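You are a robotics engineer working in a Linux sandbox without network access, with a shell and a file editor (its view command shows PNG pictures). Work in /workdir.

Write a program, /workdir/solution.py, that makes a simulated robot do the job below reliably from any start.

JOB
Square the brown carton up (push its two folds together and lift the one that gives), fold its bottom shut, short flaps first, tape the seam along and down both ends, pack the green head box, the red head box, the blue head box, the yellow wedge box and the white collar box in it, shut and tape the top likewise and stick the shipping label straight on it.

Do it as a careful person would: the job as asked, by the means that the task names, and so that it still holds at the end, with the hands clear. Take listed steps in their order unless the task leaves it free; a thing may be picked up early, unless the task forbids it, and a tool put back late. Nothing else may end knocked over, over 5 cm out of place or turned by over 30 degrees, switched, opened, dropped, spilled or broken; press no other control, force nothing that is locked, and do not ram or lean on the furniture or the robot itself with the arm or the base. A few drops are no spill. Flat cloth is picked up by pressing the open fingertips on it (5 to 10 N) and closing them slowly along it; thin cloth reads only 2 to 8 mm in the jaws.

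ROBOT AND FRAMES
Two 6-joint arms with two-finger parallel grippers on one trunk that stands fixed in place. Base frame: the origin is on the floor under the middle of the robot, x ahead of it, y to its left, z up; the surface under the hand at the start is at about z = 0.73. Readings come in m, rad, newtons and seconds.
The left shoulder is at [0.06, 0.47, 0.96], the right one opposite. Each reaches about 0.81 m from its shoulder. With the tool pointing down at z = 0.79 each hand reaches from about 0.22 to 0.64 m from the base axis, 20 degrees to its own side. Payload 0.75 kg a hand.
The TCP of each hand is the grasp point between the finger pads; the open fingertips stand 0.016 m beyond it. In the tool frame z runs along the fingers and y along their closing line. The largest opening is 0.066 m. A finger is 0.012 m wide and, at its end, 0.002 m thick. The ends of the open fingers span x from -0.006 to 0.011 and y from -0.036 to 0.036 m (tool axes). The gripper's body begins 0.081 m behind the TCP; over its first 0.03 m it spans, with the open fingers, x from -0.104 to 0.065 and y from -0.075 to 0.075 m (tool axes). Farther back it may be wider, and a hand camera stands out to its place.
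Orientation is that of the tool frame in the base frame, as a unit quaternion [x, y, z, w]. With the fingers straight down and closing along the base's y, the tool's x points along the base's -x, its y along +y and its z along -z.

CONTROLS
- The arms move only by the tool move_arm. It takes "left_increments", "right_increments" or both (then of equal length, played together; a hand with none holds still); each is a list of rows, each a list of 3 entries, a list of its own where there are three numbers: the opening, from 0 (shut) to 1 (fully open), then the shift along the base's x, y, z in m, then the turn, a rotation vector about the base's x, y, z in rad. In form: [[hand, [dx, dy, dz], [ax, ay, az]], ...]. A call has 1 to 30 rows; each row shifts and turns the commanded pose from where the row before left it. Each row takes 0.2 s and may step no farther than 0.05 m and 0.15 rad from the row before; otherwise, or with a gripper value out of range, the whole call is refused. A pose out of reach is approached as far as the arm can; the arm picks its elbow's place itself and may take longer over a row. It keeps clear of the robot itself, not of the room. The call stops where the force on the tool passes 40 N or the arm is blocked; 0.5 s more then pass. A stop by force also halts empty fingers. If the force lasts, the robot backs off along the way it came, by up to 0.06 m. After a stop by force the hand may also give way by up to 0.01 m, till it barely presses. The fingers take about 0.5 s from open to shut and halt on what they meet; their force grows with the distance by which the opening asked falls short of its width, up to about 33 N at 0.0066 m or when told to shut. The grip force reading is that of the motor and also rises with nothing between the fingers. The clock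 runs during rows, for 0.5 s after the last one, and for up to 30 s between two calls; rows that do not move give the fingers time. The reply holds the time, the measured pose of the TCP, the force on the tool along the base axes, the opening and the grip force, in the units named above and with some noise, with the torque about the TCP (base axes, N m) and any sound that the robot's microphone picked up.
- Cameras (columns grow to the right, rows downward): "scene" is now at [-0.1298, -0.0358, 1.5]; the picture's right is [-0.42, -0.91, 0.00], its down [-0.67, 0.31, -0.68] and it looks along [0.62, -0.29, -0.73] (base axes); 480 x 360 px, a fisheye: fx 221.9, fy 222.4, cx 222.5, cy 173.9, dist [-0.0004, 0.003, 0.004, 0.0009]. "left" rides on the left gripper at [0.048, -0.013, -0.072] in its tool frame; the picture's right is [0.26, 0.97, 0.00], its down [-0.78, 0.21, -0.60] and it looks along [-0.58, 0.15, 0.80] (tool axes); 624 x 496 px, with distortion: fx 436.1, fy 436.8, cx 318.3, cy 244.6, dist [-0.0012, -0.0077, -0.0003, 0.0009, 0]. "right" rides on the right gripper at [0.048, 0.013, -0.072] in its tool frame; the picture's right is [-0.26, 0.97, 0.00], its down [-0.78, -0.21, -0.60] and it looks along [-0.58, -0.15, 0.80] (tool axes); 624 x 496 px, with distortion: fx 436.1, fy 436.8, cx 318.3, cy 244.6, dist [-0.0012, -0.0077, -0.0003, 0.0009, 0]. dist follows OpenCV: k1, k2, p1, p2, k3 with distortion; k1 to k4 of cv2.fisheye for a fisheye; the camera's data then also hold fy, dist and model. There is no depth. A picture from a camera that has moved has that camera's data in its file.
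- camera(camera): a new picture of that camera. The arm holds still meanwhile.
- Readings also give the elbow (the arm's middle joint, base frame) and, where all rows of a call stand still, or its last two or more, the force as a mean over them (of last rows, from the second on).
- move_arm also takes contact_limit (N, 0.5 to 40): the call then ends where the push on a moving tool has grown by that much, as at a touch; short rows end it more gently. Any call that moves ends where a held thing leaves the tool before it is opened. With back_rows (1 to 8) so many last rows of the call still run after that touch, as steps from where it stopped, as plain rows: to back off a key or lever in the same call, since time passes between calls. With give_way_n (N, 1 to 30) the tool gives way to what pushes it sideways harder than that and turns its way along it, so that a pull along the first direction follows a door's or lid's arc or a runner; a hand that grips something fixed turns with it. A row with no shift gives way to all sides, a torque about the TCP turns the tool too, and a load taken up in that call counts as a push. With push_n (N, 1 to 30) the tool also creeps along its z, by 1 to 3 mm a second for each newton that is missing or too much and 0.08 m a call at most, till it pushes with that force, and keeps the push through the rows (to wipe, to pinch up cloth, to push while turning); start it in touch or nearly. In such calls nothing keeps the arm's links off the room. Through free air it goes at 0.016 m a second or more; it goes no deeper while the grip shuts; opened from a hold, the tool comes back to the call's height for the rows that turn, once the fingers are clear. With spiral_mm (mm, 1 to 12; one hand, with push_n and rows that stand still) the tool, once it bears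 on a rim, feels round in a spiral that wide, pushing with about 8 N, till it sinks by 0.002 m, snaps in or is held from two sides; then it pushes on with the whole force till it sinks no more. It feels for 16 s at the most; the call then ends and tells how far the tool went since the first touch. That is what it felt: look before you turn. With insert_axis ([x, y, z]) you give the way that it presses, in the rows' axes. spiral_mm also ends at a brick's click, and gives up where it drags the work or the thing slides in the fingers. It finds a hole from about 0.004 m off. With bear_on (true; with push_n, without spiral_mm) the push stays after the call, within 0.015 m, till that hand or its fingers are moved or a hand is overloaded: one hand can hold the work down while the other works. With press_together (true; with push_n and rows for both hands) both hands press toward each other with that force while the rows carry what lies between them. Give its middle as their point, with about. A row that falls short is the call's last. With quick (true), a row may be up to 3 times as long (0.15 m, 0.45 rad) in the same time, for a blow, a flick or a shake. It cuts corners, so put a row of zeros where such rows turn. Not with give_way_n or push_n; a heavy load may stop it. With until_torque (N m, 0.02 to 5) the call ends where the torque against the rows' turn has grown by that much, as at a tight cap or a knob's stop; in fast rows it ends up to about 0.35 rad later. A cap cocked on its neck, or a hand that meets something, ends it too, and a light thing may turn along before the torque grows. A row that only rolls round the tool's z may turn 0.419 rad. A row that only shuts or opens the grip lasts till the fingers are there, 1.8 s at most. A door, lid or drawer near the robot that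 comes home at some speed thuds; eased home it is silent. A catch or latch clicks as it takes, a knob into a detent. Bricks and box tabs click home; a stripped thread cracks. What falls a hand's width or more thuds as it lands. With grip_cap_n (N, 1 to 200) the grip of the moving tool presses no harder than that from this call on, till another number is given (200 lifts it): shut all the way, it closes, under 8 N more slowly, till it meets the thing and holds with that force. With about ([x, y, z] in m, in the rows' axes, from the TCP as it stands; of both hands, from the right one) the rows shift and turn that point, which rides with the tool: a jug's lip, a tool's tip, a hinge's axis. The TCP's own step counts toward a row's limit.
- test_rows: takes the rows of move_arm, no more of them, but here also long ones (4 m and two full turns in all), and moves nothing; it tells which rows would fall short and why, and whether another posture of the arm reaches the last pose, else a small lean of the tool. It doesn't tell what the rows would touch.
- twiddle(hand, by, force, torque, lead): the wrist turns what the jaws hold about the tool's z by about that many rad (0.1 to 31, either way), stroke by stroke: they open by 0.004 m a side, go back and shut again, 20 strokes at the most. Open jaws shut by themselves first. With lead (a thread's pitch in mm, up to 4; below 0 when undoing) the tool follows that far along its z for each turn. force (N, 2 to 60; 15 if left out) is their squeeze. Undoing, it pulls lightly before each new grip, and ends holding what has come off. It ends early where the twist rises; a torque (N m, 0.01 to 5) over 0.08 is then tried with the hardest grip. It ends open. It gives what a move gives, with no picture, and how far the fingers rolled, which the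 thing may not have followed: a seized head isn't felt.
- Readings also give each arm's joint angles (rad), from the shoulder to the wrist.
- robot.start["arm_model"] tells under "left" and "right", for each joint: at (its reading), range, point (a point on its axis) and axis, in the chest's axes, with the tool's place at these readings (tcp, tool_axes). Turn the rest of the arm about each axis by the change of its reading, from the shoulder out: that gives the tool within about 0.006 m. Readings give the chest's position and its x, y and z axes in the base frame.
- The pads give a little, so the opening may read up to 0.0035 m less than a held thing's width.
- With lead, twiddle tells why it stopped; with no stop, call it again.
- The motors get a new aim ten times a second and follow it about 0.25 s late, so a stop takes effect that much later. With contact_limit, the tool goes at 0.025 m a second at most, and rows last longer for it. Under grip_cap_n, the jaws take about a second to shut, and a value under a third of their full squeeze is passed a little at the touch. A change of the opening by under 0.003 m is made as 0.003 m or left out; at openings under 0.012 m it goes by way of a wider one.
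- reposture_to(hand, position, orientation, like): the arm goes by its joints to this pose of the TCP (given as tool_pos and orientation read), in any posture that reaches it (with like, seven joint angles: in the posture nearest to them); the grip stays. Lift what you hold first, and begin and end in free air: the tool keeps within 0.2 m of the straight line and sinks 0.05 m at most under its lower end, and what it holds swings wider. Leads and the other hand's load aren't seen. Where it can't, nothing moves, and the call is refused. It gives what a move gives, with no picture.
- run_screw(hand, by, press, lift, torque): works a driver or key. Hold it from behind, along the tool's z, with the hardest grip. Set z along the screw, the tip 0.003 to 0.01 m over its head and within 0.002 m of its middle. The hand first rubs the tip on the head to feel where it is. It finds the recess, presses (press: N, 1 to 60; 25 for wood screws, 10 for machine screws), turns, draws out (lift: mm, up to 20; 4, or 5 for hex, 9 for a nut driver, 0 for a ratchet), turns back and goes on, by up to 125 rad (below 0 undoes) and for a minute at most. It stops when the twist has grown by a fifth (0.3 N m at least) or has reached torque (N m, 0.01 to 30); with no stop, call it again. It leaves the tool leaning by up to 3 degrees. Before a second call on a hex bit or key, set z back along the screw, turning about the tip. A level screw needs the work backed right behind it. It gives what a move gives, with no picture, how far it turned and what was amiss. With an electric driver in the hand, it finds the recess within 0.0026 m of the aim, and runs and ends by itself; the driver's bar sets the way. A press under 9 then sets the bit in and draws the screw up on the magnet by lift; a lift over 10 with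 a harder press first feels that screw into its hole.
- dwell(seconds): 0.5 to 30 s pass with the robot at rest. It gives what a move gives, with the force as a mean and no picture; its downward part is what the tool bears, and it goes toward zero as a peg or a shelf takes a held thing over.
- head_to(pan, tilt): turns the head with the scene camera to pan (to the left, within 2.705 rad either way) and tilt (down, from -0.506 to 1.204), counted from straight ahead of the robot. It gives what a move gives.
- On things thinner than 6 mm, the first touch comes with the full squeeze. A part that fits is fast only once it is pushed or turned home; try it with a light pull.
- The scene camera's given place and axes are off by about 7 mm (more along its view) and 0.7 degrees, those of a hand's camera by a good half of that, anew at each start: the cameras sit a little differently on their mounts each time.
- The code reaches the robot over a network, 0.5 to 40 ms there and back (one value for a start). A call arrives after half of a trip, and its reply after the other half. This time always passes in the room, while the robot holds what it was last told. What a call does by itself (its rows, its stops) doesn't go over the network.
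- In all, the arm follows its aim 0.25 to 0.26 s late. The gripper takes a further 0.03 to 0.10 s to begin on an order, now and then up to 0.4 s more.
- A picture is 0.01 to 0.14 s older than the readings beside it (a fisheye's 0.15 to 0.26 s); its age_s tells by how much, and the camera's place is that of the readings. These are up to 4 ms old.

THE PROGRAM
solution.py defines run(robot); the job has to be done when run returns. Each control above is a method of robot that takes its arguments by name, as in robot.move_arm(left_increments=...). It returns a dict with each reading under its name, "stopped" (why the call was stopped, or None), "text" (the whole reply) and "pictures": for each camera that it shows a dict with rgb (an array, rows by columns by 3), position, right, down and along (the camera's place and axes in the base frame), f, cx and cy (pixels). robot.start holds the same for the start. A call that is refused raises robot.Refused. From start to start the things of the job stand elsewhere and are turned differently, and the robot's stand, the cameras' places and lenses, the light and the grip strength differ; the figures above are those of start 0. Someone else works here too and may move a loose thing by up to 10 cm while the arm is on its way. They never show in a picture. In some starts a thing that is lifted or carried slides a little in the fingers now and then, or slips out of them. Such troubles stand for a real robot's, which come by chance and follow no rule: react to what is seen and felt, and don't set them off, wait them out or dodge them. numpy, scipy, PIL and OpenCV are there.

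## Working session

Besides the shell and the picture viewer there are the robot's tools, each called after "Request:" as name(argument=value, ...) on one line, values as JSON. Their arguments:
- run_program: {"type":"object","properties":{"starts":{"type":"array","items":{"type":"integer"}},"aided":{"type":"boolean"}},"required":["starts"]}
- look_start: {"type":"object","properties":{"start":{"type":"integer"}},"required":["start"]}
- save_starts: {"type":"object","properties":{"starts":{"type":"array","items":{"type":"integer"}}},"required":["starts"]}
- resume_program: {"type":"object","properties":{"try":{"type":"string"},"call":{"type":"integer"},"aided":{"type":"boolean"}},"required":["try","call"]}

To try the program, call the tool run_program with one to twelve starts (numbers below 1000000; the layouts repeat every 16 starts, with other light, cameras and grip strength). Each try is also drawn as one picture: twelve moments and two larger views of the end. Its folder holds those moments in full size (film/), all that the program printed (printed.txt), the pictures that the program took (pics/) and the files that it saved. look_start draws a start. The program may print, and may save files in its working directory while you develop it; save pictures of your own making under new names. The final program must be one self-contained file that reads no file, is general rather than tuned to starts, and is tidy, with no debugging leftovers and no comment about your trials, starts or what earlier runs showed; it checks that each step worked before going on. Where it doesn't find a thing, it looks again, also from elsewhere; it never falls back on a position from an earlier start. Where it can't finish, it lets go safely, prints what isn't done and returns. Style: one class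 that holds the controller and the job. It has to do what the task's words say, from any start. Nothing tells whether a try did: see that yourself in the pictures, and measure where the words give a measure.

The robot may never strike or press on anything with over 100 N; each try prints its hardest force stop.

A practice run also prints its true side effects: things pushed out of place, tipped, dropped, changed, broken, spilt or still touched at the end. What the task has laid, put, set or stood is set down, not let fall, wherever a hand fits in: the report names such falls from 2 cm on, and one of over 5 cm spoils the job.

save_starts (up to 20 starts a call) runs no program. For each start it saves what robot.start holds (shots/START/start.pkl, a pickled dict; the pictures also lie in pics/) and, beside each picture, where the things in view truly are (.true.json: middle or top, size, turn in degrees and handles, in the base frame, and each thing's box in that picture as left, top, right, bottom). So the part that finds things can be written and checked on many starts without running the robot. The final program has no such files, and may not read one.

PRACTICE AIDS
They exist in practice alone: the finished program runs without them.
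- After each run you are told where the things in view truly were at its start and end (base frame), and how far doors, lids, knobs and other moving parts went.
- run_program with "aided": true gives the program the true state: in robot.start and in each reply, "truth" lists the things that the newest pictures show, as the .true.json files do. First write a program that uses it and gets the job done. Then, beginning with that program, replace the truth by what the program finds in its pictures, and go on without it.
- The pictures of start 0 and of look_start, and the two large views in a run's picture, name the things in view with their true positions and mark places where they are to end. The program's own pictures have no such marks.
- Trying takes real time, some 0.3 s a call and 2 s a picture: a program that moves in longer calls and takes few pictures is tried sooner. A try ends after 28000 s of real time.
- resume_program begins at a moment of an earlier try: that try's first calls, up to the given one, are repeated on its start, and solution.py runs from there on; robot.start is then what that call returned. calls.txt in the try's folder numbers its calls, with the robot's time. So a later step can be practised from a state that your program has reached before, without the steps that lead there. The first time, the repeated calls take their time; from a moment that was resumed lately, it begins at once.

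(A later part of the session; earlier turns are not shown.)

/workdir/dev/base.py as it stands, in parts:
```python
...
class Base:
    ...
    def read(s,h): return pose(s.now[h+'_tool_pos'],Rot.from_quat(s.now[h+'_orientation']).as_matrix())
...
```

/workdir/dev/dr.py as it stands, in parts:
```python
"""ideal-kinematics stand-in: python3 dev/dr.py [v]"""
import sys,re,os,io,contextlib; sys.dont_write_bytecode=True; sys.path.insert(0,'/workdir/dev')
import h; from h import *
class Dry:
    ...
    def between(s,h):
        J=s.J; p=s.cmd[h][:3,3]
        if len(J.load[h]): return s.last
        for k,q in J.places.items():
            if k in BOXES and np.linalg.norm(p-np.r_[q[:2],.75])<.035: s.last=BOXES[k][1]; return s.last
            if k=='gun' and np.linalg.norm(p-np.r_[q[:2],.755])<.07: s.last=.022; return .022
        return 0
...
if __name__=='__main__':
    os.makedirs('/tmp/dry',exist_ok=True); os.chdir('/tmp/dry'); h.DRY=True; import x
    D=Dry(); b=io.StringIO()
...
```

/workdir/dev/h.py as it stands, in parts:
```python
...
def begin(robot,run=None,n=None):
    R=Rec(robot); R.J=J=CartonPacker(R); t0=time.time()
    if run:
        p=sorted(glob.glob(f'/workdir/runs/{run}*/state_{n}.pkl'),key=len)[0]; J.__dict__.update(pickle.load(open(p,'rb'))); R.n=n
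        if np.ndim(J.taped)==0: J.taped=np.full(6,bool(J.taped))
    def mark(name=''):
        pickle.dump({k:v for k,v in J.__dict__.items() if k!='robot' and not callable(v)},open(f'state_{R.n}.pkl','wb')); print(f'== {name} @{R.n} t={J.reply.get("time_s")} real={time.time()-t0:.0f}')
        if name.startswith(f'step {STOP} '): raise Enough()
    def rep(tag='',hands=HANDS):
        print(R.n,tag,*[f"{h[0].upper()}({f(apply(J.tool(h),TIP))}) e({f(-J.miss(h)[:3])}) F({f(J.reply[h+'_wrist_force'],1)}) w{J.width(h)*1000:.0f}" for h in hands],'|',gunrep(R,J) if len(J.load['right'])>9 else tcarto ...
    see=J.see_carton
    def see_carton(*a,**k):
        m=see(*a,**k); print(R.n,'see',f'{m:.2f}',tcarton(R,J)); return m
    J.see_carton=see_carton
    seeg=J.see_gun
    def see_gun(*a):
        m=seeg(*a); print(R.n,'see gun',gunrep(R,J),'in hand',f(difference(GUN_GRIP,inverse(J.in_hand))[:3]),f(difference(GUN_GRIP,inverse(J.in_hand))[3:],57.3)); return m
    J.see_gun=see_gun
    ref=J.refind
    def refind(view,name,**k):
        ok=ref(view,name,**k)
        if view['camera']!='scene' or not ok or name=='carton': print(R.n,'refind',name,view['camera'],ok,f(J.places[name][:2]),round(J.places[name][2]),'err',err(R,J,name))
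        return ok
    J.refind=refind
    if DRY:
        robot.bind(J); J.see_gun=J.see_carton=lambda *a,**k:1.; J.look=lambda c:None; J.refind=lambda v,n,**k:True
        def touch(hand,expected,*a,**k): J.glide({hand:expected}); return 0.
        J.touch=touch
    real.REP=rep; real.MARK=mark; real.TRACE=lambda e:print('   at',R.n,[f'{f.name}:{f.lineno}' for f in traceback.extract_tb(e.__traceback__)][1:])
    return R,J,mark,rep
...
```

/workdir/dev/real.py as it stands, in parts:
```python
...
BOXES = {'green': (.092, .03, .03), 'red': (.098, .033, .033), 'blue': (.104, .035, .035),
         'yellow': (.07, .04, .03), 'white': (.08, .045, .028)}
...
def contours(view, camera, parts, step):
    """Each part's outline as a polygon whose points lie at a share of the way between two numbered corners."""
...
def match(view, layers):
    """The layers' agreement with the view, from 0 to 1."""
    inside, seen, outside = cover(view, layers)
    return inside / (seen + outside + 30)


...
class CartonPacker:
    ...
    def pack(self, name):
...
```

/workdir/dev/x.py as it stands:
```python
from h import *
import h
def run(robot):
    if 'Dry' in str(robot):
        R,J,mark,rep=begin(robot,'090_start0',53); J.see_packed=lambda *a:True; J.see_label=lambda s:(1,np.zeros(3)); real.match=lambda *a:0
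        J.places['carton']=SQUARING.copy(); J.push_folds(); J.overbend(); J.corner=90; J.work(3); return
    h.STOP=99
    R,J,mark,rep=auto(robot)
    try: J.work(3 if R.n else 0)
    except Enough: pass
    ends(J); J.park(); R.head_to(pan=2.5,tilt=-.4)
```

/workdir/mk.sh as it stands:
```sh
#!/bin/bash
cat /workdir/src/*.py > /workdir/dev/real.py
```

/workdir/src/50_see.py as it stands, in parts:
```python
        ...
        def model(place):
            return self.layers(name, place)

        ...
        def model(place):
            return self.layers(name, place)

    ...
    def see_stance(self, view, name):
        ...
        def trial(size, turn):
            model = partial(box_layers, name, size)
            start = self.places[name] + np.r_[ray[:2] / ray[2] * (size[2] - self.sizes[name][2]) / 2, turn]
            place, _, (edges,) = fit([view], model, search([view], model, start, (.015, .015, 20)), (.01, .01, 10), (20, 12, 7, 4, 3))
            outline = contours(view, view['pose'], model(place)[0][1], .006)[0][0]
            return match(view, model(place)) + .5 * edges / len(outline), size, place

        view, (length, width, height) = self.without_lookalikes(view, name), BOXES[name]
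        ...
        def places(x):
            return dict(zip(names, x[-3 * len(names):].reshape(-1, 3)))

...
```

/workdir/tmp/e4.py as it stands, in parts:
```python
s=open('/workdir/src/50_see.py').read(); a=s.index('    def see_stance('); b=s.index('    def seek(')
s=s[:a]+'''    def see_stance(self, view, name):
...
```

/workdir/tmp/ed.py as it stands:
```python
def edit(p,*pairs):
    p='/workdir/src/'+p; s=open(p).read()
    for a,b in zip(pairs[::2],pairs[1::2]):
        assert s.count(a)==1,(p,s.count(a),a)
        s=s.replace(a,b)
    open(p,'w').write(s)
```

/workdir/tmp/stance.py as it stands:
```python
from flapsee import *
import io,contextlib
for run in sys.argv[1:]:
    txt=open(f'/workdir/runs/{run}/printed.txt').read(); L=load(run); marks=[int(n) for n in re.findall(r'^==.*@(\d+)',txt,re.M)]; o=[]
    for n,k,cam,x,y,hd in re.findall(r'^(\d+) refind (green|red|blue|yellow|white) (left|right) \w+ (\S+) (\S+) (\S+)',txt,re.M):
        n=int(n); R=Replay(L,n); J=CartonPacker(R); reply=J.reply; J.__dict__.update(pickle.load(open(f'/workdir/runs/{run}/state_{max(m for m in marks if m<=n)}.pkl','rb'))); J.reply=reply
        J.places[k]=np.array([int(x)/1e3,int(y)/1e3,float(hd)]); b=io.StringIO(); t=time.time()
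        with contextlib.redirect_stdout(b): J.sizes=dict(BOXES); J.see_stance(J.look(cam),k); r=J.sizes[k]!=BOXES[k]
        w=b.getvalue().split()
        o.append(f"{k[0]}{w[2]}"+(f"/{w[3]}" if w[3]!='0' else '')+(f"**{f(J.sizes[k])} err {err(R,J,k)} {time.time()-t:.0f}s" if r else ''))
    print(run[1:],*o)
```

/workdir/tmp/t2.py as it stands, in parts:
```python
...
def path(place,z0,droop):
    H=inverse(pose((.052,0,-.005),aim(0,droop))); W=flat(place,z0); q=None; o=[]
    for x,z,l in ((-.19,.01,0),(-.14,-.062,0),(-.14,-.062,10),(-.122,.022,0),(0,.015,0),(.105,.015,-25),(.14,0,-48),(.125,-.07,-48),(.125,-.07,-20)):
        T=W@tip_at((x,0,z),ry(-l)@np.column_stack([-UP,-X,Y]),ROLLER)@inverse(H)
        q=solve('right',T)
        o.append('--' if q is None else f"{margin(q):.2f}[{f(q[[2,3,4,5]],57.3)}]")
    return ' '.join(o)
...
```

```bash
cd /workdir/tmp; cat > e5.py <<'E'
from ed import edit
edit('50_see.py',"""            outline = contours(view, view['pose'], model(place)[0][1], .006)[0][0]
            return match(view, model(place)) + .5 * edges / len(outline), size, place
""","""            points = sum(len(polygon) for polygon, *_ in contours(view, view['pose'], model(place)[0][1], .006))
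            return match(view, model(place)) + .5 * edges / (points + 1), size, place
""")
E
python3 e5.py; ../mk.sh; python3 stance.py 098_start49 099_start78 099_start68 098_start60; cat > tip.py <<'E'
import sys; sys.dont_write_bytecode=True; sys.path.insert(0,'/workdir/dev')
from h import *
import dr,h,io,contextlib
os.chdir('/tmp/dry'); h.DRY=True
rg=np.random.default_rng(0)
for k in range(10):
    D=dr.Dry(); R,J,mark,rep=begin(D,'099_start65',[int(n) for n in __import__('re').findall(r'step 9 .*@(\d+)',open('/workdir/runs/099_start65/printed.txt').read())][0]); J.table_edge=.41; J.see_packed=lambda *a:True; J.see_stance=lambda *a:None
    n=('white','yellow')[k%2]; l,w,hh=BOXES[n]; J.sizes[n]=(w,hh,l) if k<8 else (l,hh,w); J.places[n]=np.array([rg.uniform(.28,.6),rg.uniform(.15,.35),rg.uniform(-180,180)]); p0=J.places[n].copy(); log=[]
    to=J.tip_over
    def tip(n): to(n); log.append(J.places[n].round(2))
    J.tip_over=tip; t=time.time()
    try:
        with contextlib.redirect_stdout(io.StringIO()): J.pack(n)
    except Exception as e: log.append(repr(e)[:150])
    print(n,p0.round(2),*log,J.packed[-1],round(time.time()-t))
E
python3 tip.py; cd ..; sed -i 's/J.see_gun=J.see_carton=lambda/J.see_stance=J.see_gun=J.see_carton=lambda/' dev/h.py; sed -i 's/BOXES\[k\]\[1\]/J.sizes[k][1]/' dev/dr.py; sed -i "s/J.places\['carton'\]=SQUARING.copy(); J.push/J.table_edge=.41; J.places['carton']=SQUARING.copy(); J.push/" dev/x.py; python3 dev/dr.py | grep -v '^#gap' | tail
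```

```text
98_start49 r1.25/0.86 y1.35/0.99 g1.31/0.63 g1.2/0.66 g1.14/0.57 g1.19/0.58 r1.42/0.68 b1.31/0.73 y1.44/1.03 w1.39/0.89
99_start78 b1.16/0.74 r1.44/0.62 g1.33/0.74 y1.21/0.84 w1.26/0.85
99_start68 r1.36/0.6 b1.32/0.68 y1.36/0.98 g1.36/0.59 g1.24/0.3 g1.37/0.6 g1.39/0.24 g1.35/0.59 r1.18/0.87 b0.46/0.31 b0.0/0.0 b0.0/0.0 b0.0/0.0 b0.0/0.0 b0.0/0.0 b0.5/0.39 b0.0/0.0 b0.0/0.0 b0.0/0.0 b0.0/0.0 b0.0/0.0 b0.44/0.27 b0.0/0.0 b0.0/0.0 b0.0/0.0 b0.0/0.0 b0.0/0.0 b0.5/0.4 b0.0/0.0 b0.0/0.0 b0.0/0.0 b0.0/0.0 b0.0/0.0 b0.48/0.33 b0.0/0.0 b0.0/0.0 b0.0/0.0 b0.0/0.0 b0.0/0.0
98_start60 y1.44/1.05 r1.43/0.77 g1.22/0.93 g1.38/0.7 r1.43/0.63 b1.36/0.82 y1.46/1.01 w1.32/0.91
white [   0.48    0.2  -165.25] [  0.5    0.15 -75.25] white 0
yellow [  0.29   0.31 148.59] [   0.26    0.27 -121.41] yellow 0
white [ 0.47  0.3  15.7 ] [  0.49   0.24 -74.3 ] white 0
yellow [   0.58    0.31 -179.01] [  0.58   0.26 -89.01] yellow 0
white [ 0.55  0.16 82.68] [  0.5    0.16 172.68] white 0
yellow [ 0.34  0.32 14.93] [  0.35   0.27 -75.07] yellow 0
white [   0.38    0.23 -169.8 ] [  0.39   0.18 -79.8 ] white 0
yellow [ 0.32  0.28 52.99] [  0.36   0.25 -37.01] yellow 1
white [  0.48   0.23 179.  ] RuntimeError('the white box could not be picked up') blue 1
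yellow [ 0.59  0.29 54.17] RuntimeError('the yellow box could not be picked up') blue 1
dry ok 682.7000000000007
#ways {'left': (0, 0, 1), 'right': (0, 0, 1)} [0.1, 0.1]
#ways {'left': (3, 0, 1), 'right': (0, 0, 1)} [0.1, 0.1]
#took [True, True, True, True, True, True] [True, True, True] False
#ways {'left': (12, -12, 1), 'right': (0, 0, 1)} [np.float64(0.04), 0.1]
#nudge left [-0.77  0.13 -0.63] 11
#took [True, True, True, True, True, True] [True, True, True] False
#way right 0 -90 -0.034 1.0
#gun [0. 0. 0.] 0
```

```bash
cd /workdir && ./mk.sh && cat solution.py && cat dev/x.py && cat dev/h.py | head -80 && wc -l src/*.py && ls runs 2>/dev/null | tail -3; ls
```

```text
import sys; sys.dont_write_bytecode=True; sys.path.insert(0,'/workdir/dev')
def run(robot):
    import shutil,traceback; shutil.copy('/workdir/dev/x.py','x.py')
    import x
    try: x.run(robot)
    except BaseException as e: print('FAILED',repr(e)[:300],[f'{f.name}:{f.lineno}' for f in traceback.extract_tb(e.__traceback__)][1:])
    finally: print(' '*2600+'.')
from h import *
import h
def run(robot):
    if 'Dry' in str(robot):
        R,J,mark,rep=begin(robot,'090_start0',53); J.see_packed=lambda *a:True; J.see_label=lambda s:(1,np.zeros(3)); real.match=lambda *a:0
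        J.table_edge=.41; J.places['carton']=SQUARING.copy(); J.push_folds(); J.overbend(); J.corner=90; J.work(3); return
    h.STOP=99
    R,J,mark,rep=auto(robot)
    try: J.work(3 if R.n else 0)
    except Enough: pass
    ends(J); J.park(); R.head_to(pan=2.5,tilt=-.4)
"""development harness for the real program"""
import pickle, os, time, glob, traceback, numpy as np, cv2
import warnings; warnings.filterwarnings("ignore")
import real; from real import *
import harness
from harness import load
np.set_printoptions(precision=3,suppress=True,linewidth=200)
NAMES={'green':'green head box','red':'red head box','blue':'blue head box','yellow':'yellow wedge box','white':'white collar box','label':'shipping label','carton':'brown carton','gun':'red tape gun'}
f=lambda v,k=1000:' '.join(f'{x*k:.0f}' for x in v)
LIMIT=1900; STOP=99
class Enough(BaseException): pass
class Rec(harness.Rec):
    def __getattr__(s,name):
        if name=='Refused': return s.r.Refused
        fn=getattr(s.r,name)
        def call(**kw):
            r=fn(**kw); s.n+=1
            if r.get('time_s',0)>LIMIT: print('FAILED time limit'); raise Enough()
            if 'truth' in r: s.truth=r['truth']
            pickle.dump((s.n,name,kw,r),s.f); s.f.flush()
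            if r.get('stopped') and 'contact_limit' not in kw: print(f'   [{s.n}] stopped:',r['stopped'][:110])
            for k in r:
                if 'out of reach' in k: print(f'   [{s.n}]',k[:10],'SHORT',str(r[k])[:90])
            if r.get('heard'): print(f'   [{s.n}] heard',r['heard'])
            return r
        return call
def true_place(R,k):
    t=R.T().get(NAMES[k])
    if t and k=='carton': print('   ',tcarton(R,R.J))
    if t: return np.r_[(t['handles'][0] if k=='gun' else t['centre'])[:2],t['yaw']+{'carton':180,'label':90}.get(k,0)]
def err(R,J,k):
    t=true_place(R,k); p=J.places.get(k)
    return '?' if t is None or p is None else f'{(p[0]-t[0])*1000:.0f},{(p[1]-t[1])*1000:.0f},{wrap(p[2]-t[2],180 if k in BOXES else 360):.0f}'
def tcarton(R,J):
    try: C,sh,fl=harness.true_carton(R)
    except Exception: return 'true?'
    x=C[:3,0]*np.sign(C[1,0]); hd=np.degrees(np.arctan2(x[1],x[0])); E=J.carton_pose(J.places['carton'],J.corner)
    up='b' if C[2,2]<0 else 't'; sh=90 if sh is None else sh
    tilt=np.degrees(np.arccos(min(1,np.abs(C[2,:3]).max())))
    return f"true({f(C[:3,3])} h{hd:.0f} c{sh:.0f} t{tilt:.0f}) {up}[{' '.join(f'{fl[w+up]:.0f}' if w+up in fl else '?' for w in ('brfl' if (C[:3,1]@rz(hd)[:,1])<0 else 'frbl'))}] err({f(E[:3,3]-C[:3,3])} h{J.places['carton'][2]-hd:.0f}) est c{J.corner:.0f} [{f(J.upper,1)}]"
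def show(view,layers,gain=1.3):
    im=np.clip(view['rgb'][...,::-1]*gain,0,255).astype(np.uint8).copy(); im[view['blind']>0]//=2; im[...,2][view['blind']>0]+=50
    for c,parts in layers:
        for poly,*_ in contours(view,view['pose'],parts,.02): cv2.polylines(im,[np.round(np.clip(poly,-9000,9000)*16).astype(np.int32)],True,(0,255,0),1,shift=4)
    return im
DRY=False
def begin(robot,run=None,n=None):
    R=Rec(robot); R.J=J=CartonPacker(R); t0=time.time()
    if run:
        p=sorted(glob.glob(f'/workdir/runs/{run}*/state_{n}.pkl'),key=len)[0]; J.__dict__.update(pickle.load(open(p,'rb'))); R.n=n
        if np.ndim(J.taped)==0: J.taped=np.full(6,bool(J.taped))
    def mark(name=''):
        pickle.dump({k:v for k,v in J.__dict__.items() if k!='robot' and not callable(v)},open(f'state_{R.n}.pkl','wb')); print(f'== {name} @{R.n} t={J.reply.get("time_s")} real={time.time()-t0:.0f}')
        if name.startswith(f'step {STOP} '): raise Enough()
    def rep(tag='',hands=HANDS):
        print(R.n,tag,*[f"{h[0].upper()}({f(apply(J.tool(h),TIP))}) e({f(-J.miss(h)[:3])}) F({f(J.reply[h+'_wrist_force'],1)}) w{J.width(h)*1000:.0f}" for h in hands],'|',gunrep(R,J) if len(J.load['right'])>9 else tcarton(R,J))
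    see=J.see_carton
    def see_carton(*a,**k):
        m=see(*a,**k); print(R.n,'see',f'{m:.2f}',tcarton(R,J)); return m
    J.see_carton=see_carton
    seeg=J.see_gun
    def see_gun(*a):
        m=seeg(*a); print(R.n,'see gun',gunrep(R,J),'in hand',f(difference(GUN_GRIP,inverse(J.in_hand))[:3]),f(difference(GUN_GRIP,inverse(J.in_hand))[3:],57.3)); return m
    J.see_gun=see_gun
    ref=J.refind
    def refind(view,name,**k):
        ok=ref(view,name,**k)
        if view['camera']!='scene' or not ok or name=='carton': print(R.n,'refind',name,view['camera'],ok,f(J.places[name][:2]),round(J.places[name][2]),'err',err(R,J,name))
        return ok
    J.refind=refind
    if DRY:
        robot.bind(J); J.see_stance=J.see_gun=J.see_carton=lambda *a,**k:1.; J.look=lambda c:None; J.refind=lambda v,n,**k:True
        def touch(hand,expected,*a,**k): J.glide({hand:expected}); return 0.
        J.touch=touch
    real.REP=rep; real.MARK=mark; real.TRACE=lambda e:print('   at',R.n,[f'{f.name}:{f.lineno}' for f in traceback.extract_tb(e.__traceback__)][1:])
    return R,J,mark,rep
def gunrep(R,J):
    try: G=harness.true_gun(R,J.tool('right')@J.in_hand)
    except Exception: G=None
    if G is None: return 'gun?'
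    52 src/00_head.py
   170 src/10_geom.py
   132 src/20_kin.py
   278 src/30_vis.py
   241 src/40_ctrl.py
   210 src/50_see.py
   205 src/60_boxes.py
   152 src/70_square.py
   232 src/75_flaps.py
   155 src/80_tape.py
    50 src/85_pack.py
   127 src/90_label.py
   149 src/95_job.py
  2153 total
099_start76
099_start77
099_start78
clean.py
dev
f.sh
fl.sh
g.sh
mk.sh
mont.py
p.sh
pics
q.sh
runs
shots
solution.py
src
start0
t.sh
tmp
tools_view.py
v.sh
z.sh
```

Request:
run_program(starts=[82,84,85,86,88,90,92,93,94,95,81,80], aided=true)

```text
start 82: the program ran to its end; ended at 1329 s after 735 calls; force stops 0; side effects: none; picture: runs/100_start82/film.png
truly, at the start (base frame, m): green head box middle [0.277, -0.02, 0.745], turned -10.0 degrees; brown carton inside top [0.318, -0.19, 0.808], turned -106.0 degrees; red head box middle [0.249, 0.096, 0.746], turned 74.0 degrees; blue head box middle [0.425, 0.232, 0.747], turned 42.0 degrees; yellow wedge box middle [0.349, 0.128, 0.745], turned 24.0 degrees; white collar box middle [0.393, 0.036, 0.744], turned -47.0 degrees; shipping label middle [0.579, -0.057, 0.805], turned -120.0 degrees; brown carton back wall middle [0.318, -0.345, 0.741], turned to 178.0 degrees (shut 90.0, open 0.0); brown carton back top flap middle [0.401, -0.369, 0.741], turned to 0.0 degrees (shut 90.0, open 0.0); brown carton left wall middle [0.368, -0.167, 0.738], turned to 2.0 degrees (shut 90.0, open 0.0); brown carton front top flap middle [0.442, -0.224, 0.732], turned to 0.0 degrees (shut 90.0, open 0.0); brown carton left top flap middle [0.448, -0.19, 0.738], turned to 0.0 degrees (shut 90.0, open 0.0); brown carton back bottom flap middle [0.235, -0.322, 0.741], turned to 0.0 degrees (shut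 90.0, open 0.0); label feeder middle [0.601, -0.07, 0.767], turned -120.0 degrees; brown carton front bottom flap middle [0.276, -0.178, 0.732], turned to 0.0 degrees (shut 90.0, open 0.0); brown carton left bottom flap middle [0.289, -0.145, 0.738], turned to 0.0 degrees (shut 90.0, open 0.0)
truly, at the end (base frame, m): brown carton middle [0.375, -0.222, 0.78], turned -81.0 degrees; shipping label middle [0.331, -0.235, 0.83], turned -170.0 degrees; red tape gun middle [0.427, -0.611, 0.759], turned 23.0 degrees
truly, parts that move: brown carton back wall turns from 90 (shut) to 0 (open) degrees: 178 at the start, 45 to 178 on the way, 92.6 at the end; brown carton back top flap turns from 90 (shut) to 0 (open) degrees: 0 at the start, -74.4 to 90.5 on the way, 90 at the end; brown carton left wall turns from 90 (shut) to 0 (open) degrees: 2 at the start, 2 to 135.1 on the way, 87.4 at the end; brown carton front top flap turns from 90 (shut) to 0 (open) degrees: 0 at the start, -58.4 to 90.6 on the way, 90.3 at the end; brown carton left top flap turns from 90 (shut) to 0 (open) degrees: 0 at the start, 0 to 101.4 on the way, 90 at the end; brown carton back bottom flap turns from 90 (shut) to 0 (open) degrees: 0 at the start, 0 to 90.5 on the way, 90 at the end; brown carton front bottom flap turns from 90 (shut) to 0 (open) degrees: 0 at the start, -2.3 to 90.5 on the way, 90 at the end; brown carton left bottom flap turns from 90 (shut) to 0 (open) degrees: 0 at the start, 0 to 157.9 on the way, 89.7 at the end
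                                                                                                                                                                                                                                                                                                                                                                                                                                                                                                                                                                                                                                                                                                                                                                                                                                                                                                                                                                                                                                                                                                                                                                                                                                                                                                                                                                                                                                                                                                                                                                                                                                                                                                                                                                                                                                                                                                                                                                                                                                                                                                                                                                                                                                                                                                                                                                                                                                                                                                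                                                                                                  .

start 84: the program ran to its end; ended at 1376 s after 746 calls; force stops 0; side effects: none; picture: runs/100_start84/film.png
truly, at the start (base frame, m): brown carton middle [0.398, -0.289, 0.732], turned -117.0 degrees; green head box middle [0.53, 0.081, 0.745], turned -59.0 degrees; brown carton inside top [0.361, -0.27, 0.808], turned -117.0 degrees; red head box middle [0.414, 0.121, 0.746], turned -84.0 degrees; blue head box middle [0.274, -0.026, 0.747], turned 46.0 degrees; yellow wedge box middle [0.453, -0.068, 0.745], turned 75.0 degrees; white collar box middle [0.43, 0.236, 0.744], turned 114.0 degrees; shipping label middle [0.58, -0.177, 0.805], turned -99.0 degrees; brown carton left wall middle [0.414, -0.258, 0.738], turned to 2.0 degrees (shut 90.0, open 0.0); brown carton left bottom flap middle [0.341, -0.22, 0.738], turned to 0.0 degrees (shut 90.0, open 0.0); brown carton left top flap middle [0.487, -0.295, 0.738], turned to 0.0 degrees (shut 90.0, open 0.0); brown carton front bottom flap middle [0.321, -0.25, 0.732], turned to 0.0 degrees (shut 90.0, open 0.0); brown carton front top flap middle [0.475, -0.328, 0.732], turned to 0.0 degrees (shut 90.0, open 0.0); brown carton back wall middle [0.33, -0.422, 0.741], turned to 178.0 degrees (shut 90.0, open 0.0); brown carton back bottom flap middle [0.253, -0.383, 0.741], turned to 0.0 degrees (shut 90.0, open 0.0); brown carton back top flap middle [0.407, -0.462, 0.741], turned to 0.0 degrees (shut 90.0, open 0.0)
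truly, at the end (base frame, m): brown carton middle [0.413, -0.354, 0.78], turned -78.0 degrees; shipping label middle [0.369, -0.364, 0.83], turned 10.0 degrees; brown carton right top flap middle [0.353, -0.444, 0.82], turned to 96.2 degrees (shut 90.0, open 0.0); brown carton right wall middle [0.361, -0.481, 0.78], turned to 88.7 degrees (shut 90.0, open 0.0); red tape gun middle [0.453, -0.662, 0.759], turned 22.0 degrees; brown carton back top flap middle [0.301, -0.381, 0.828], turned to 89.9 degrees (shut 90.0, open 0.0); brown carton back wall middle [0.263, -0.389, 0.78], turned to 91.3 degrees (shut 90.0, open 0.0); brown carton right bottom flap middle [0.353, -0.444, 0.735], turned to 89.7 degrees (shut 90.0, open 0.0); brown carton front top flap middle [0.376, -0.362, 0.828], turned to 90.3 degrees (shut 90.0, open 0.0)
truly, parts that move: brown carton left wall turns from 90 (shut) to 0 (open) degrees: 2 at the start, 2 to 135 on the way, 88.7 at the end; brown carton left bottom flap turns from 90 (shut) to 0 (open) degrees: 0 at the start, 0 to 157.8 on the way, 89.7 at the end; brown carton left top flap turns from 90 (shut) to 0 (open) degrees: 0 at the start, 0 to 100 on the way, 90 at the end; brown carton front bottom flap turns from 90 (shut) to 0 (open) degrees: 0 at the start, -1.5 to 90.6 on the way, 90 at the end; brown carton front top flap turns from 90 (shut) to 0 (open) degrees: 0 at the start, -59.3 to 90.8 on the way, 90.3 at the end; brown carton back wall turns from 90 (shut) to 0 (open) degrees: 178 at the start, 45 to 178 on the way, 91.3 at the end; brown carton back bottom flap turns from 90 (shut) to 0 (open) degrees: 0 at the start, 0 to 90.7 on the way, 90 at the end; brown carton back top flap turns from 90 (shut) to 0 (open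) degrees: 0 at the start, -59.4 to 90.3 on the way, 89.9 at the end
                                                                                                                                                                                                                                                                                                                                                                                                                                                                                                                                                                                                                                                                                                                                                                                                                                                                                                                                                                                                                                                                                                                                                                                                                                                                                                                                                                                                                                                                                                                                                                                                                                                                                                                                                                                                                                                                                                                                                                                                                                                                                                                                                                                                                                                                                                                                                                                                                           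                                                                                                                                                                       .

start 85: the program ran to its end; ended at 1078 s after 601 calls; force stops 0; side effects: none; picture: runs/100_start85/film.png
truly, at the start (base frame, m): green head box middle [0.533, 0.154, 0.745], turned -99.0 degrees; brown carton inside top [0.286, -0.221, 0.808], turned -66.0 degrees; red head box middle [0.471, 0.058, 0.746], turned -2.0 degrees; blue head box middle [0.446, 0.26, 0.747], turned -57.0 degrees; yellow wedge box middle [0.343, 0.164, 0.745], turned 123.0 degrees; white collar box middle [0.334, 0.063, 0.744], turned 112.0 degrees; shipping label middle [0.587, -0.112, 0.805], turned -70.0 degrees; brown carton back top flap middle [0.465, -0.305, 0.741], turned to 0.0 degrees (shut 90.0, open 0.0); brown carton back wall middle [0.386, -0.341, 0.741], turned to 178.0 degrees (shut 90.0, open 0.0); brown carton back bottom flap middle [0.307, -0.376, 0.741], turned to 0.0 degrees (shut 90.0, open 0.0); brown carton front top flap middle [0.404, -0.168, 0.732], turned to 0.0 degrees (shut 90.0, open 0.0); brown carton left top flap middle [0.386, -0.138, 0.738], turned to 0.0 degrees (shut 90.0, open 0.0); brown carton left wall middle [0.31, -0.172, 0.738], turned to 2.0 degrees (shut 90.0, open 0.0); label feeder middle [0.611, -0.103, 0.767], turned -70.0 degrees; carton leaflet middle [0.764, -0.435, 0.863], turned -90.0 degrees; red tape gun middle [0.485, -0.607, 0.759], turned 17.0 degrees
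truly, at the end (base frame, m): brown carton middle [0.404, -0.354, 0.78], turned -80.0 degrees; shipping label middle [0.36, -0.367, 0.83], turned 7.0 degrees; brown carton back top flap middle [0.291, -0.38, 0.828], turned to 90.0 degrees (shut 90.0, open 0.0); brown carton back wall middle [0.253, -0.386, 0.78], turned to 92.6 degrees (shut 90.0, open 0.0); red tape gun middle [0.492, -0.606, 0.759], turned 16.0 degrees; brown carton front top flap middle [0.366, -0.36, 0.828], turned to 90.3 degrees (shut 90.0, open 0.0)
truly, parts that move: brown carton back top flap turns from 90 (shut) to 0 (open) degrees: 0 at the start, -66.8 to 90.5 on the way, 90 at the end; brown carton back wall turns from 90 (shut) to 0 (open) degrees: 178 at the start, 45 to 178 on the way, 92.6 at the end; brown carton back bottom flap turns from 90 (shut) to 0 (open) degrees: 0 at the start, 0 to 90.5 on the way, 90 at the end; brown carton front top flap turns from 90 (shut) to 0 (open) degrees: 0 at the start, -63 to 90.7 on the way, 90.3 at the end; brown carton left top flap turns from 90 (shut) to 0 (open) degrees: 0 at the start, 0 to 103.7 on the way, 90 at the end; brown carton left wall turns from 90 (shut) to 0 (open) degrees: 2 at the start, 2 to 135.1 on the way, 87.4 at the end; brown carton left bottom flap turns from 90 (shut) to 0 (open) degrees: 0 at the start, 0 to 159.1 on the way, 89.7 at the end; brown carton front bottom flap turns from 90 (shut) to 0 (open) degrees: 0 at the start, 0 to 90.5 on the way, 90.1 at the end
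                                                                                                                                                                                                                                                                                                                                                                                                                                                                                                                                                                                                                                                                                                                                                                                                                                                                                                                                                                                                                                                                                                                                                                                                                                                                                                                                                                                                                                                                                                                                                                                                                                                                                                                                                                                                                                                                                                                                                                                                                                                                                                                                                                                                                                                                                                                                                                                                                                                                                                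                                                                                                  .

start 86: the program ran to its end; ended at 1188 s after 651 calls; force stops 0; side effects: none; picture: runs/100_start86/film.png
truly, at the start (base frame, m): brown carton middle [0.41, -0.281, 0.732], turned -117.0 degrees; green head box middle [0.397, -0.031, 0.745], turned 93.0 degrees; brown carton inside top [0.373, -0.262, 0.808], turned -117.0 degrees; red head box middle [0.267, -0.078, 0.746], turned 22.0 degrees; blue head box middle [0.327, 0.14, 0.747], turned -103.0 degrees; yellow wedge box middle [0.44, 0.062, 0.745], turned 8.0 degrees; white collar box middle [0.475, 0.172, 0.744], turned -130.0 degrees; shipping label middle [0.619, -0.128, 0.805], turned -129.0 degrees; brown carton left bottom flap middle [0.352, -0.213, 0.738], turned to 0.0 degrees (shut 90.0, open 0.0); brown carton front bottom flap middle [0.333, -0.242, 0.732], turned to 0.0 degrees (shut 90.0, open 0.0); brown carton left wall middle [0.426, -0.25, 0.738], turned to 2.0 degrees (shut 90.0, open 0.0); brown carton back bottom flap middle [0.266, -0.376, 0.741], turned to 0.0 degrees (shut 90.0, open 0.0); brown carton back wall middle [0.343, -0.415, 0.741], turned to 178.0 degrees (shut 90.0, open 0.0); brown carton left top flap middle [0.5, -0.286, 0.738], turned to 0.0 degrees (shut 90.0, open 0.0); brown carton front top flap middle [0.487, -0.32, 0.732], turned to 0.0 degrees (shut 90.0, open 0.0); brown carton back top flap middle [0.42, -0.454, 0.741], turned to 0.0 degrees (shut 90.0, open 0.0)
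truly, at the end (base frame, m): brown carton middle [0.378, -0.206, 0.78], turned -79.0 degrees; shipping label middle [0.33, -0.221, 0.83], turned 10.0 degrees; red tape gun middle [0.446, -0.664, 0.759], turned 4.0 degrees
truly, parts that move: brown carton left bottom flap turns from 90 (shut) to 0 (open) degrees: 0 at the start, 0 to 158.1 on the way, 89.7 at the end; brown carton front bottom flap turns from 90 (shut) to 0 (open) degrees: 0 at the start, -0.1 to 90.5 on the way, 90 at the end; brown carton left wall turns from 90 (shut) to 0 (open) degrees: 2 at the start, 2 to 135.1 on the way, 87.6 at the end; brown carton back bottom flap turns from 90 (shut) to 0 (open) degrees: 0 at the start, 0 to 90.5 on the way, 90 at the end; brown carton back wall turns from 90 (shut) to 0 (open) degrees: 178 at the start, 45 to 178 on the way, 92.4 at the end; brown carton left top flap turns from 90 (shut) to 0 (open) degrees: 0 at the start, 0 to 101.7 on the way, 90 at the end; brown carton front top flap turns from 90 (shut) to 0 (open) degrees: 0 at the start, -59.6 to 90.7 on the way, 90.3 at the end; brown carton back top flap turns from 90 (shut) to 0 (open) degrees: 0 at the start, -70.1 to 90.4 on the way, 90.1 at the end
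                                                                                                                                                                                                                                                                                                                                                                                                                                                                                                                                                                                                                                                                                                                                                                                                                                                                                                                                                                                                                                                                                                                                                                                                                                                                                                                                                                                                                                                                                                                                                                                                                                                                                                                                                                                                                                                                                                                                                                                                                                                                                                                                                                                                                                                                                                                                                                                                                                                                                                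                                                                                                  .

start 88: the program ran to its end; ended at 1126 s after 653 calls; force stops 2, the hardest at 45 N; side effects: order carton front bottom is still touched; picture: runs/100_start88/film.png
truly, at the start (base frame, m): brown carton middle [0.402, -0.188, 0.732], turned -89.0 degrees; green head box middle [0.259, -0.036, 0.745], turned -161.0 degrees; brown carton inside top [0.36, -0.188, 0.808], turned -89.0 degrees; red head box middle [0.386, 0.082, 0.746], turned 122.0 degrees; blue head box middle [0.439, -0.013, 0.747], turned -169.0 degrees; yellow wedge box middle [0.369, 0.233, 0.745], turned 162.0 degrees; white collar box middle [0.525, 0.169, 0.744], turned -179.0 degrees; shipping label middle [0.553, -0.187, 0.805], turned -88.0 degrees; brown carton left wall middle [0.402, -0.152, 0.738], turned to 2.0 degrees (shut 90.0, open 0.0); brown carton left bottom flap middle [0.319, -0.153, 0.738], turned to 0.0 degrees (shut 90.0, open 0.0); brown carton front bottom flap middle [0.316, -0.189, 0.732], turned to 0.0 degrees (shut 90.0, open 0.0); brown carton left top flap middle [0.484, -0.151, 0.738], turned to 0.0 degrees (shut 90.0, open 0.0); brown carton front top flap middle [0.489, -0.187, 0.732], turned to 0.0 degrees (shut 90.0, open 0.0); brown carton back wall middle [0.404, -0.337, 0.741], turned to 178.0 degrees (shut 90.0, open 0.0); brown carton back bottom flap middle [0.318, -0.339, 0.741], turned to 0.0 degrees (shut 90.0, open 0.0); label feeder middle [0.579, -0.186, 0.767], turned -88.0 degrees
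truly, at the end (base frame, m): brown carton middle [0.156, -0.719, 0.827], turned 101.0 degrees; shipping label middle [0.553, -0.187, 0.805], turned -88.0 degrees; brown carton right wall middle [0.211, -0.605, 0.881], turned to 88.0 degrees (shut 90.0, open 0.0); brown carton right bottom flap middle [0.214, -0.617, 0.825], turned to 91.3 degrees (shut 90.0, open 0.0); brown carton front bottom flap middle [0.187, -0.688, 0.784], turned to 90.3 degrees (shut 90.0, open 0.0); brown carton front top flap middle [0.165, -0.76, 0.902], turned to -2.4 degrees (shut 90.0, open 0.0); brown carton right top flap middle [0.224, -0.657, 0.898], turned to 95.1 degrees (shut 90.0, open 0.0); brown carton back bottom flap middle [0.262, -0.667, 0.784], turned to 89.4 degrees (shut 90.0, open 0.0); brown carton left top flap middle [0.251, -0.797, 0.842], turned to 63.2 degrees (shut 90.0, open 0.0); brown carton back wall middle [0.305, -0.682, 0.826], turned to 92.0 degrees (shut 90.0, open 0.0); brown carton back top flap middle [0.335, -0.716, 0.896], turned to -31.7 degrees (shut 90.0, open 0.0)
truly, parts that move: brown carton left wall turns from 90 (shut) to 0 (open) degrees: 2 at the start, 2 to 135.1 on the way, 88 at the end; brown carton left bottom flap turns from 90 (shut) to 0 (open) degrees: 0 at the start, 0 to 159.9 on the way, 89.8 at the end; brown carton front bottom flap turns from 90 (shut) to 0 (open) degrees: 0 at the start, -1.5 to 90.6 on the way, 90.3 at the end; brown carton left top flap turns from 90 (shut) to 0 (open) degrees: 0 at the start, 0 to 108.7 on the way, 63.2 at the end; brown carton front top flap turns from 90 (shut) to 0 (open) degrees: 0 at the start, -61.2 to 48.7 on the way, -2.4 at the end; brown carton back wall turns from 90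 (shut) to 0 (open) degrees: 178 at the start, 45 to 178 on the way, 92 at the end; brown carton back bottom flap turns from 90 (shut) to 0 (open) degrees: 0 at the start, -0.2 to 90.6 on the way, 89.4 at the end; brown carton back top flap turns from 90 (shut) to 0 (open) degrees: 0 at the start, -67.9 to 4.6 on the way, -31.7 at the end
                                                                                                                                                                                                                                                                                                                                                                                                                                                                                                                                                                                                                                                                                                                                                                                                                                                                                                                                                                                                                                                                                                                                                                                                                                                                                                                                                                                                                                                                                                                                                                                                                                                                                                                                                                                                                                                                                                                                                                                                                                                                                                                                           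                                                                                                                                                                                                                                                                                                                                                                                                                                                       .

start 90: the program ran to its end; ended at 485 s after 310 calls; force stops 1, the hardest at 40 N; side effects: order carton front bottom is still touched; picture: runs/100_start90/film.png
truly, at the start (base frame, m): brown carton middle [0.394, -0.142, 0.732], turned -110.0 degrees; green head box middle [0.35, 0.132, 0.745], turned 152.0 degrees; brown carton inside top [0.355, -0.127, 0.808], turned -110.0 degrees; red head box middle [0.233, 0.079, 0.746], turned 100.0 degrees; blue head box middle [0.433, 0.043, 0.747], turned -9.0 degrees; yellow wedge box middle [0.398, 0.31, 0.745], turned -114.0 degrees; white collar box middle [0.583, 0.162, 0.744], turned -91.0 degrees; shipping label middle [0.571, -0.014, 0.805], turned -126.0 degrees; brown carton left bottom flap middle [0.329, -0.081, 0.738], turned to 0.0 degrees (shut 90.0, open 0.0); brown carton front bottom flap middle [0.313, -0.113, 0.732], turned to 0.0 degrees (shut 90.0, open 0.0); brown carton left wall middle [0.406, -0.108, 0.738], turned to 2.0 degrees (shut 90.0, open 0.0); brown carton back bottom flap middle [0.263, -0.254, 0.741], turned to 0.0 degrees (shut 90.0, open 0.0); brown carton back wall middle [0.344, -0.283, 0.741], turned to 178.0 degrees (shut 90.0, open 0.0); brown carton left top flap middle [0.484, -0.136, 0.738], turned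 to 0.0 degrees (shut 90.0, open 0.0); brown carton front top flap middle [0.476, -0.171, 0.732], turned to 0.0 degrees (shut 90.0, open 0.0); brown carton back top flap middle [0.425, -0.312, 0.741], turned to 0.0 degrees (shut 90.0, open 0.0)
truly, at the end (base frame, m): brown carton middle [0.232, 0.584, 1.012], turned -44.0 degrees; green head box middle [0.402, 0.183, 0.745], turned -180.0 degrees; brown carton inside top [0.285, 0.652, 1.0], turned -44.0 degrees; red head box middle [0.279, 0.253, 0.746], turned 90.0 degrees; blue head box middle [0.504, 0.257, 0.747], turned 0.0 degrees; yellow wedge box middle [0.398, 0.31, 0.745], turned -114.0 degrees; white collar box middle [0.581, 0.156, 0.744], turned -60.0 degrees; shipping label middle [0.571, -0.014, 0.805], turned -126.0 degrees; brown carton front bottom flap middle [0.3, 0.605, 1.059], turned to 19.3 degrees (shut 90.0, open 0.0); brown carton front top flap middle [0.166, 0.573, 0.957], turned to 1.3 degrees (shut 90.0, open 0.0); brown carton left wall middle [0.191, 0.708, 1.037], turned to 87.4 degrees (shut 90.0, open 0.0); brown carton right top flap middle [0.256, 0.571, 0.854], turned to 1.2 degrees (shut 90.0, open 0.0); brown carton left top flap middle [0.127, 0.697, 0.985], turned to 0.0 degrees (shut 90.0, open 0.0); brown carton back top flap middle [0.212, 0.694, 0.877], turned to 1.1 degrees (shut 90.0, open 0.0); red tape gun middle [0.429, -0.564, 0.759], turned -12.0 degrees
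truly, parts that move: brown carton left bottom flap turns from 90 (shut) to 0 (open) degrees: 0 at the start, 0 to 158.8 on the way, 95.7 at the end; brown carton front bottom flap turns from 90 (shut) to 0 (open) degrees: 0 at the start, 0 to 44.9 on the way, 19.3 at the end; brown carton left wall turns from 90 (shut) to 0 (open) degrees: 2 at the start, 2 to 135.1 on the way, 87.4 at the end; brown carton back bottom flap turns from 90 (shut) to 0 (open) degrees: 0 at the start, 0 to 90.5 on the way, 52.7 at the end; brown carton back wall turns from 90 (shut) to 0 (open) degrees: 178 at the start, 45 to 178 on the way, 92.6 at the end; brown carton left top flap turns from 90 (shut) to 0 (open) degrees: 0 at the start, 0 to 0 on the way, 0 at the end; brown carton front top flap turns from 90 (shut) to 0 (open) degrees: 0 at the start, -0.6 to 3.8 on the way, 1.3 at the end; brown carton back top flap turns from 90 (shut) to 0 (open) degrees: 0 at the start, 0 to 9 on the way, 1.1 at the end
                                                                                                                                                                                                                                                                                                                                                                                                                                                                                                                                                                                                                                                                                                                                                                                                                                                                                                                                                                                                                                                                                                                                                                                                                                                                                                                                                                                                                                           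                                                                                                                                                                                                                                                                                                                                                                                                                                                                                                                                                                                                                                                                                                                                                                                                                                                                                                                                                                                                                                                                                                                                                       .

start 92: the program ran to its end; ended at 1083 s after 592 calls; force stops 1, the hardest at 40 N; side effects: none; picture: runs/100_start92/film.png
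truly, at the start (base frame, m): brown carton middle [0.355, -0.14, 0.732], turned -90.0 degrees; green head box middle [0.278, 0.0, 0.745], turned -12.0 degrees; brown carton inside top [0.313, -0.14, 0.808], turned -90.0 degrees; red head box middle [0.368, 0.174, 0.746], turned 99.0 degrees; blue head box middle [0.568, 0.139, 0.747], turned 100.0 degrees; yellow wedge box middle [0.274, 0.204, 0.745], turned 20.0 degrees; white collar box middle [0.412, 0.286, 0.744], turned 45.0 degrees; shipping label middle [0.585, -0.045, 0.805], turned -90.0 degrees; brown carton left bottom flap middle [0.273, -0.105, 0.738], turned to 0.0 degrees (shut 90.0, open 0.0); brown carton left wall middle [0.355, -0.105, 0.738], turned to 2.0 degrees (shut 90.0, open 0.0); brown carton front bottom flap middle [0.269, -0.14, 0.732], turned to 0.0 degrees (shut 90.0, open 0.0); brown carton back bottom flap middle [0.269, -0.29, 0.741], turned to 0.0 degrees (shut 90.0, open 0.0); brown carton back wall middle [0.355, -0.29, 0.741], turned to 178.0 degrees (shut 90.0, open 0.0); brown carton left top flap middle [0.437, -0.105, 0.738], turned to 0.0 degrees (shut 90.0, open 0.0); brown carton front top flap middle [0.441, -0.14, 0.732], turned to 0.0 degrees (shut 90.0, open 0.0); brown carton back top flap middle [0.441, -0.29, 0.741], turned to 0.0 degrees (shut 90.0, open 0.0)
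truly, at the end (base frame, m): brown carton middle [0.37, -0.217, 0.78], turned -80.0 degrees; shipping label middle [0.328, -0.225, 0.83], turned 10.0 degrees; red tape gun middle [0.421, -0.557, 0.759], turned 10.0 degrees
truly, parts that move: brown carton left bottom flap turns from 90 (shut) to 0 (open) degrees: 0 at the start, 0 to 157.1 on the way, 89.7 at the end; brown carton left wall turns from 90 (shut) to 0 (open) degrees: 2 at the start, 2 to 135.1 on the way, 87.4 at the end; brown carton front bottom flap turns from 90 (shut) to 0 (open) degrees: 0 at the start, -3.7 to 90.4 on the way, 90.1 at the end; brown carton back bottom flap turns from 90 (shut) to 0 (open) degrees: 0 at the start, 0 to 90.5 on the way, 90 at the end; brown carton back wall turns from 90 (shut) to 0 (open) degrees: 178 at the start, 45 to 178 on the way, 92.6 at the end; brown carton left top flap turns from 90 (shut) to 0 (open) degrees: 0 at the start, 0 to 99.7 on the way, 90 at the end; brown carton front top flap turns from 90 (shut) to 0 (open) degrees: 0 at the start, -60.2 to 90.5 on the way, 90.3 at the end; brown carton back top flap turns from 90 (shut) to 0 (open) degrees: 0 at the start, -66.6 to 90.4 on the way, 89.9 at the end
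                                                                                                                                                                                                                                                                                                                                                                                                                                                                                                                                                                                                                                                                                                                                                                                                                                                                                                                                                                                                                                                                                                                                                                                                                                                                                                                                                                                                                                                                                                                                                                                                                                                                                                                                                                                                                                                                                                                                                                                                                                                                                                                                                                                                                                                                                                                                                                                                                                                                                                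                                                                                                  .

start 93: the program ran to its end; ended at 1174 s after 631 calls; force stops 2, the hardest at 42 N; side effects: none; picture: runs/100_start93/film.png
truly, at the start (base frame, m): brown carton middle [0.355, -0.09, 0.732], turned -90.0 degrees; green head box middle [0.298, 0.166, 0.745], turned -179.0 degrees; brown carton inside top [0.313, -0.09, 0.808], turned -90.0 degrees; red head box middle [0.464, 0.11, 0.746], turned -108.0 degrees; blue head box middle [0.433, 0.22, 0.747], turned -165.0 degrees; yellow wedge box middle [0.577, 0.127, 0.745], turned 81.0 degrees; white collar box middle [0.541, 0.269, 0.744], turned 59.0 degrees; shipping label middle [0.585, 0.005, 0.805], turned -90.0 degrees; brown carton left wall middle [0.355, -0.055, 0.738], turned to 2.0 degrees (shut 90.0, open 0.0); brown carton left bottom flap middle [0.273, -0.055, 0.738], turned to 0.0 degrees (shut 90.0, open 0.0); brown carton front bottom flap middle [0.269, -0.09, 0.732], turned to 0.0 degrees (shut 90.0, open 0.0); brown carton left top flap middle [0.437, -0.055, 0.738], turned to 0.0 degrees (shut 90.0, open 0.0); brown carton back wall middle [0.355, -0.24, 0.741], turned to 178.0 degrees (shut 90.0, open 0.0); brown carton front top flap middle [0.441, -0.09, 0.732], turned to 0.0 degrees (shut 90.0, open 0.0); brown carton back bottom flap middle [0.269, -0.24, 0.741], turned to 0.0 degrees (shut 90.0, open 0.0); brown carton back top flap middle [0.441, -0.24, 0.741], turned to 0.0 degrees (shut 90.0, open 0.0)
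truly, at the end (base frame, m): brown carton middle [0.358, -0.219, 0.78], turned -79.0 degrees; shipping label middle [0.313, -0.232, 0.83], turned 7.0 degrees; red tape gun middle [0.417, -0.502, 0.759], turned 11.0 degrees
truly, parts that move: brown carton left wall turns from 90 (shut) to 0 (open) degrees: 2 at the start, 2 to 135.1 on the way, 87.4 at the end; brown carton left bottom flap turns from 90 (shut) to 0 (open) degrees: 0 at the start, 0 to 158.4 on the way, 89.7 at the end; brown carton front bottom flap turns from 90 (shut) to 0 (open) degrees: 0 at the start, 0 to 90.5 on the way, 90 at the end; brown carton left top flap turns from 90 (shut) to 0 (open) degrees: 0 at the start, 0 to 108.8 on the way, 90 at the end; brown carton back wall turns from 90 (shut) to 0 (open) degrees: 178 at the start, 45 to 178 on the way, 92.6 at the end; brown carton front top flap turns from 90 (shut) to 0 (open) degrees: 0 at the start, -60.6 to 90.7 on the way, 90.3 at the end; brown carton back bottom flap turns from 90 (shut) to 0 (open) degrees: 0 at the start, 0 to 90.5 on the way, 90 at the end; brown carton back top flap turns from 90 (shut) to 0 (open) degrees: 0 at the start, -71.6 to 90.4 on the way, 90 at the end
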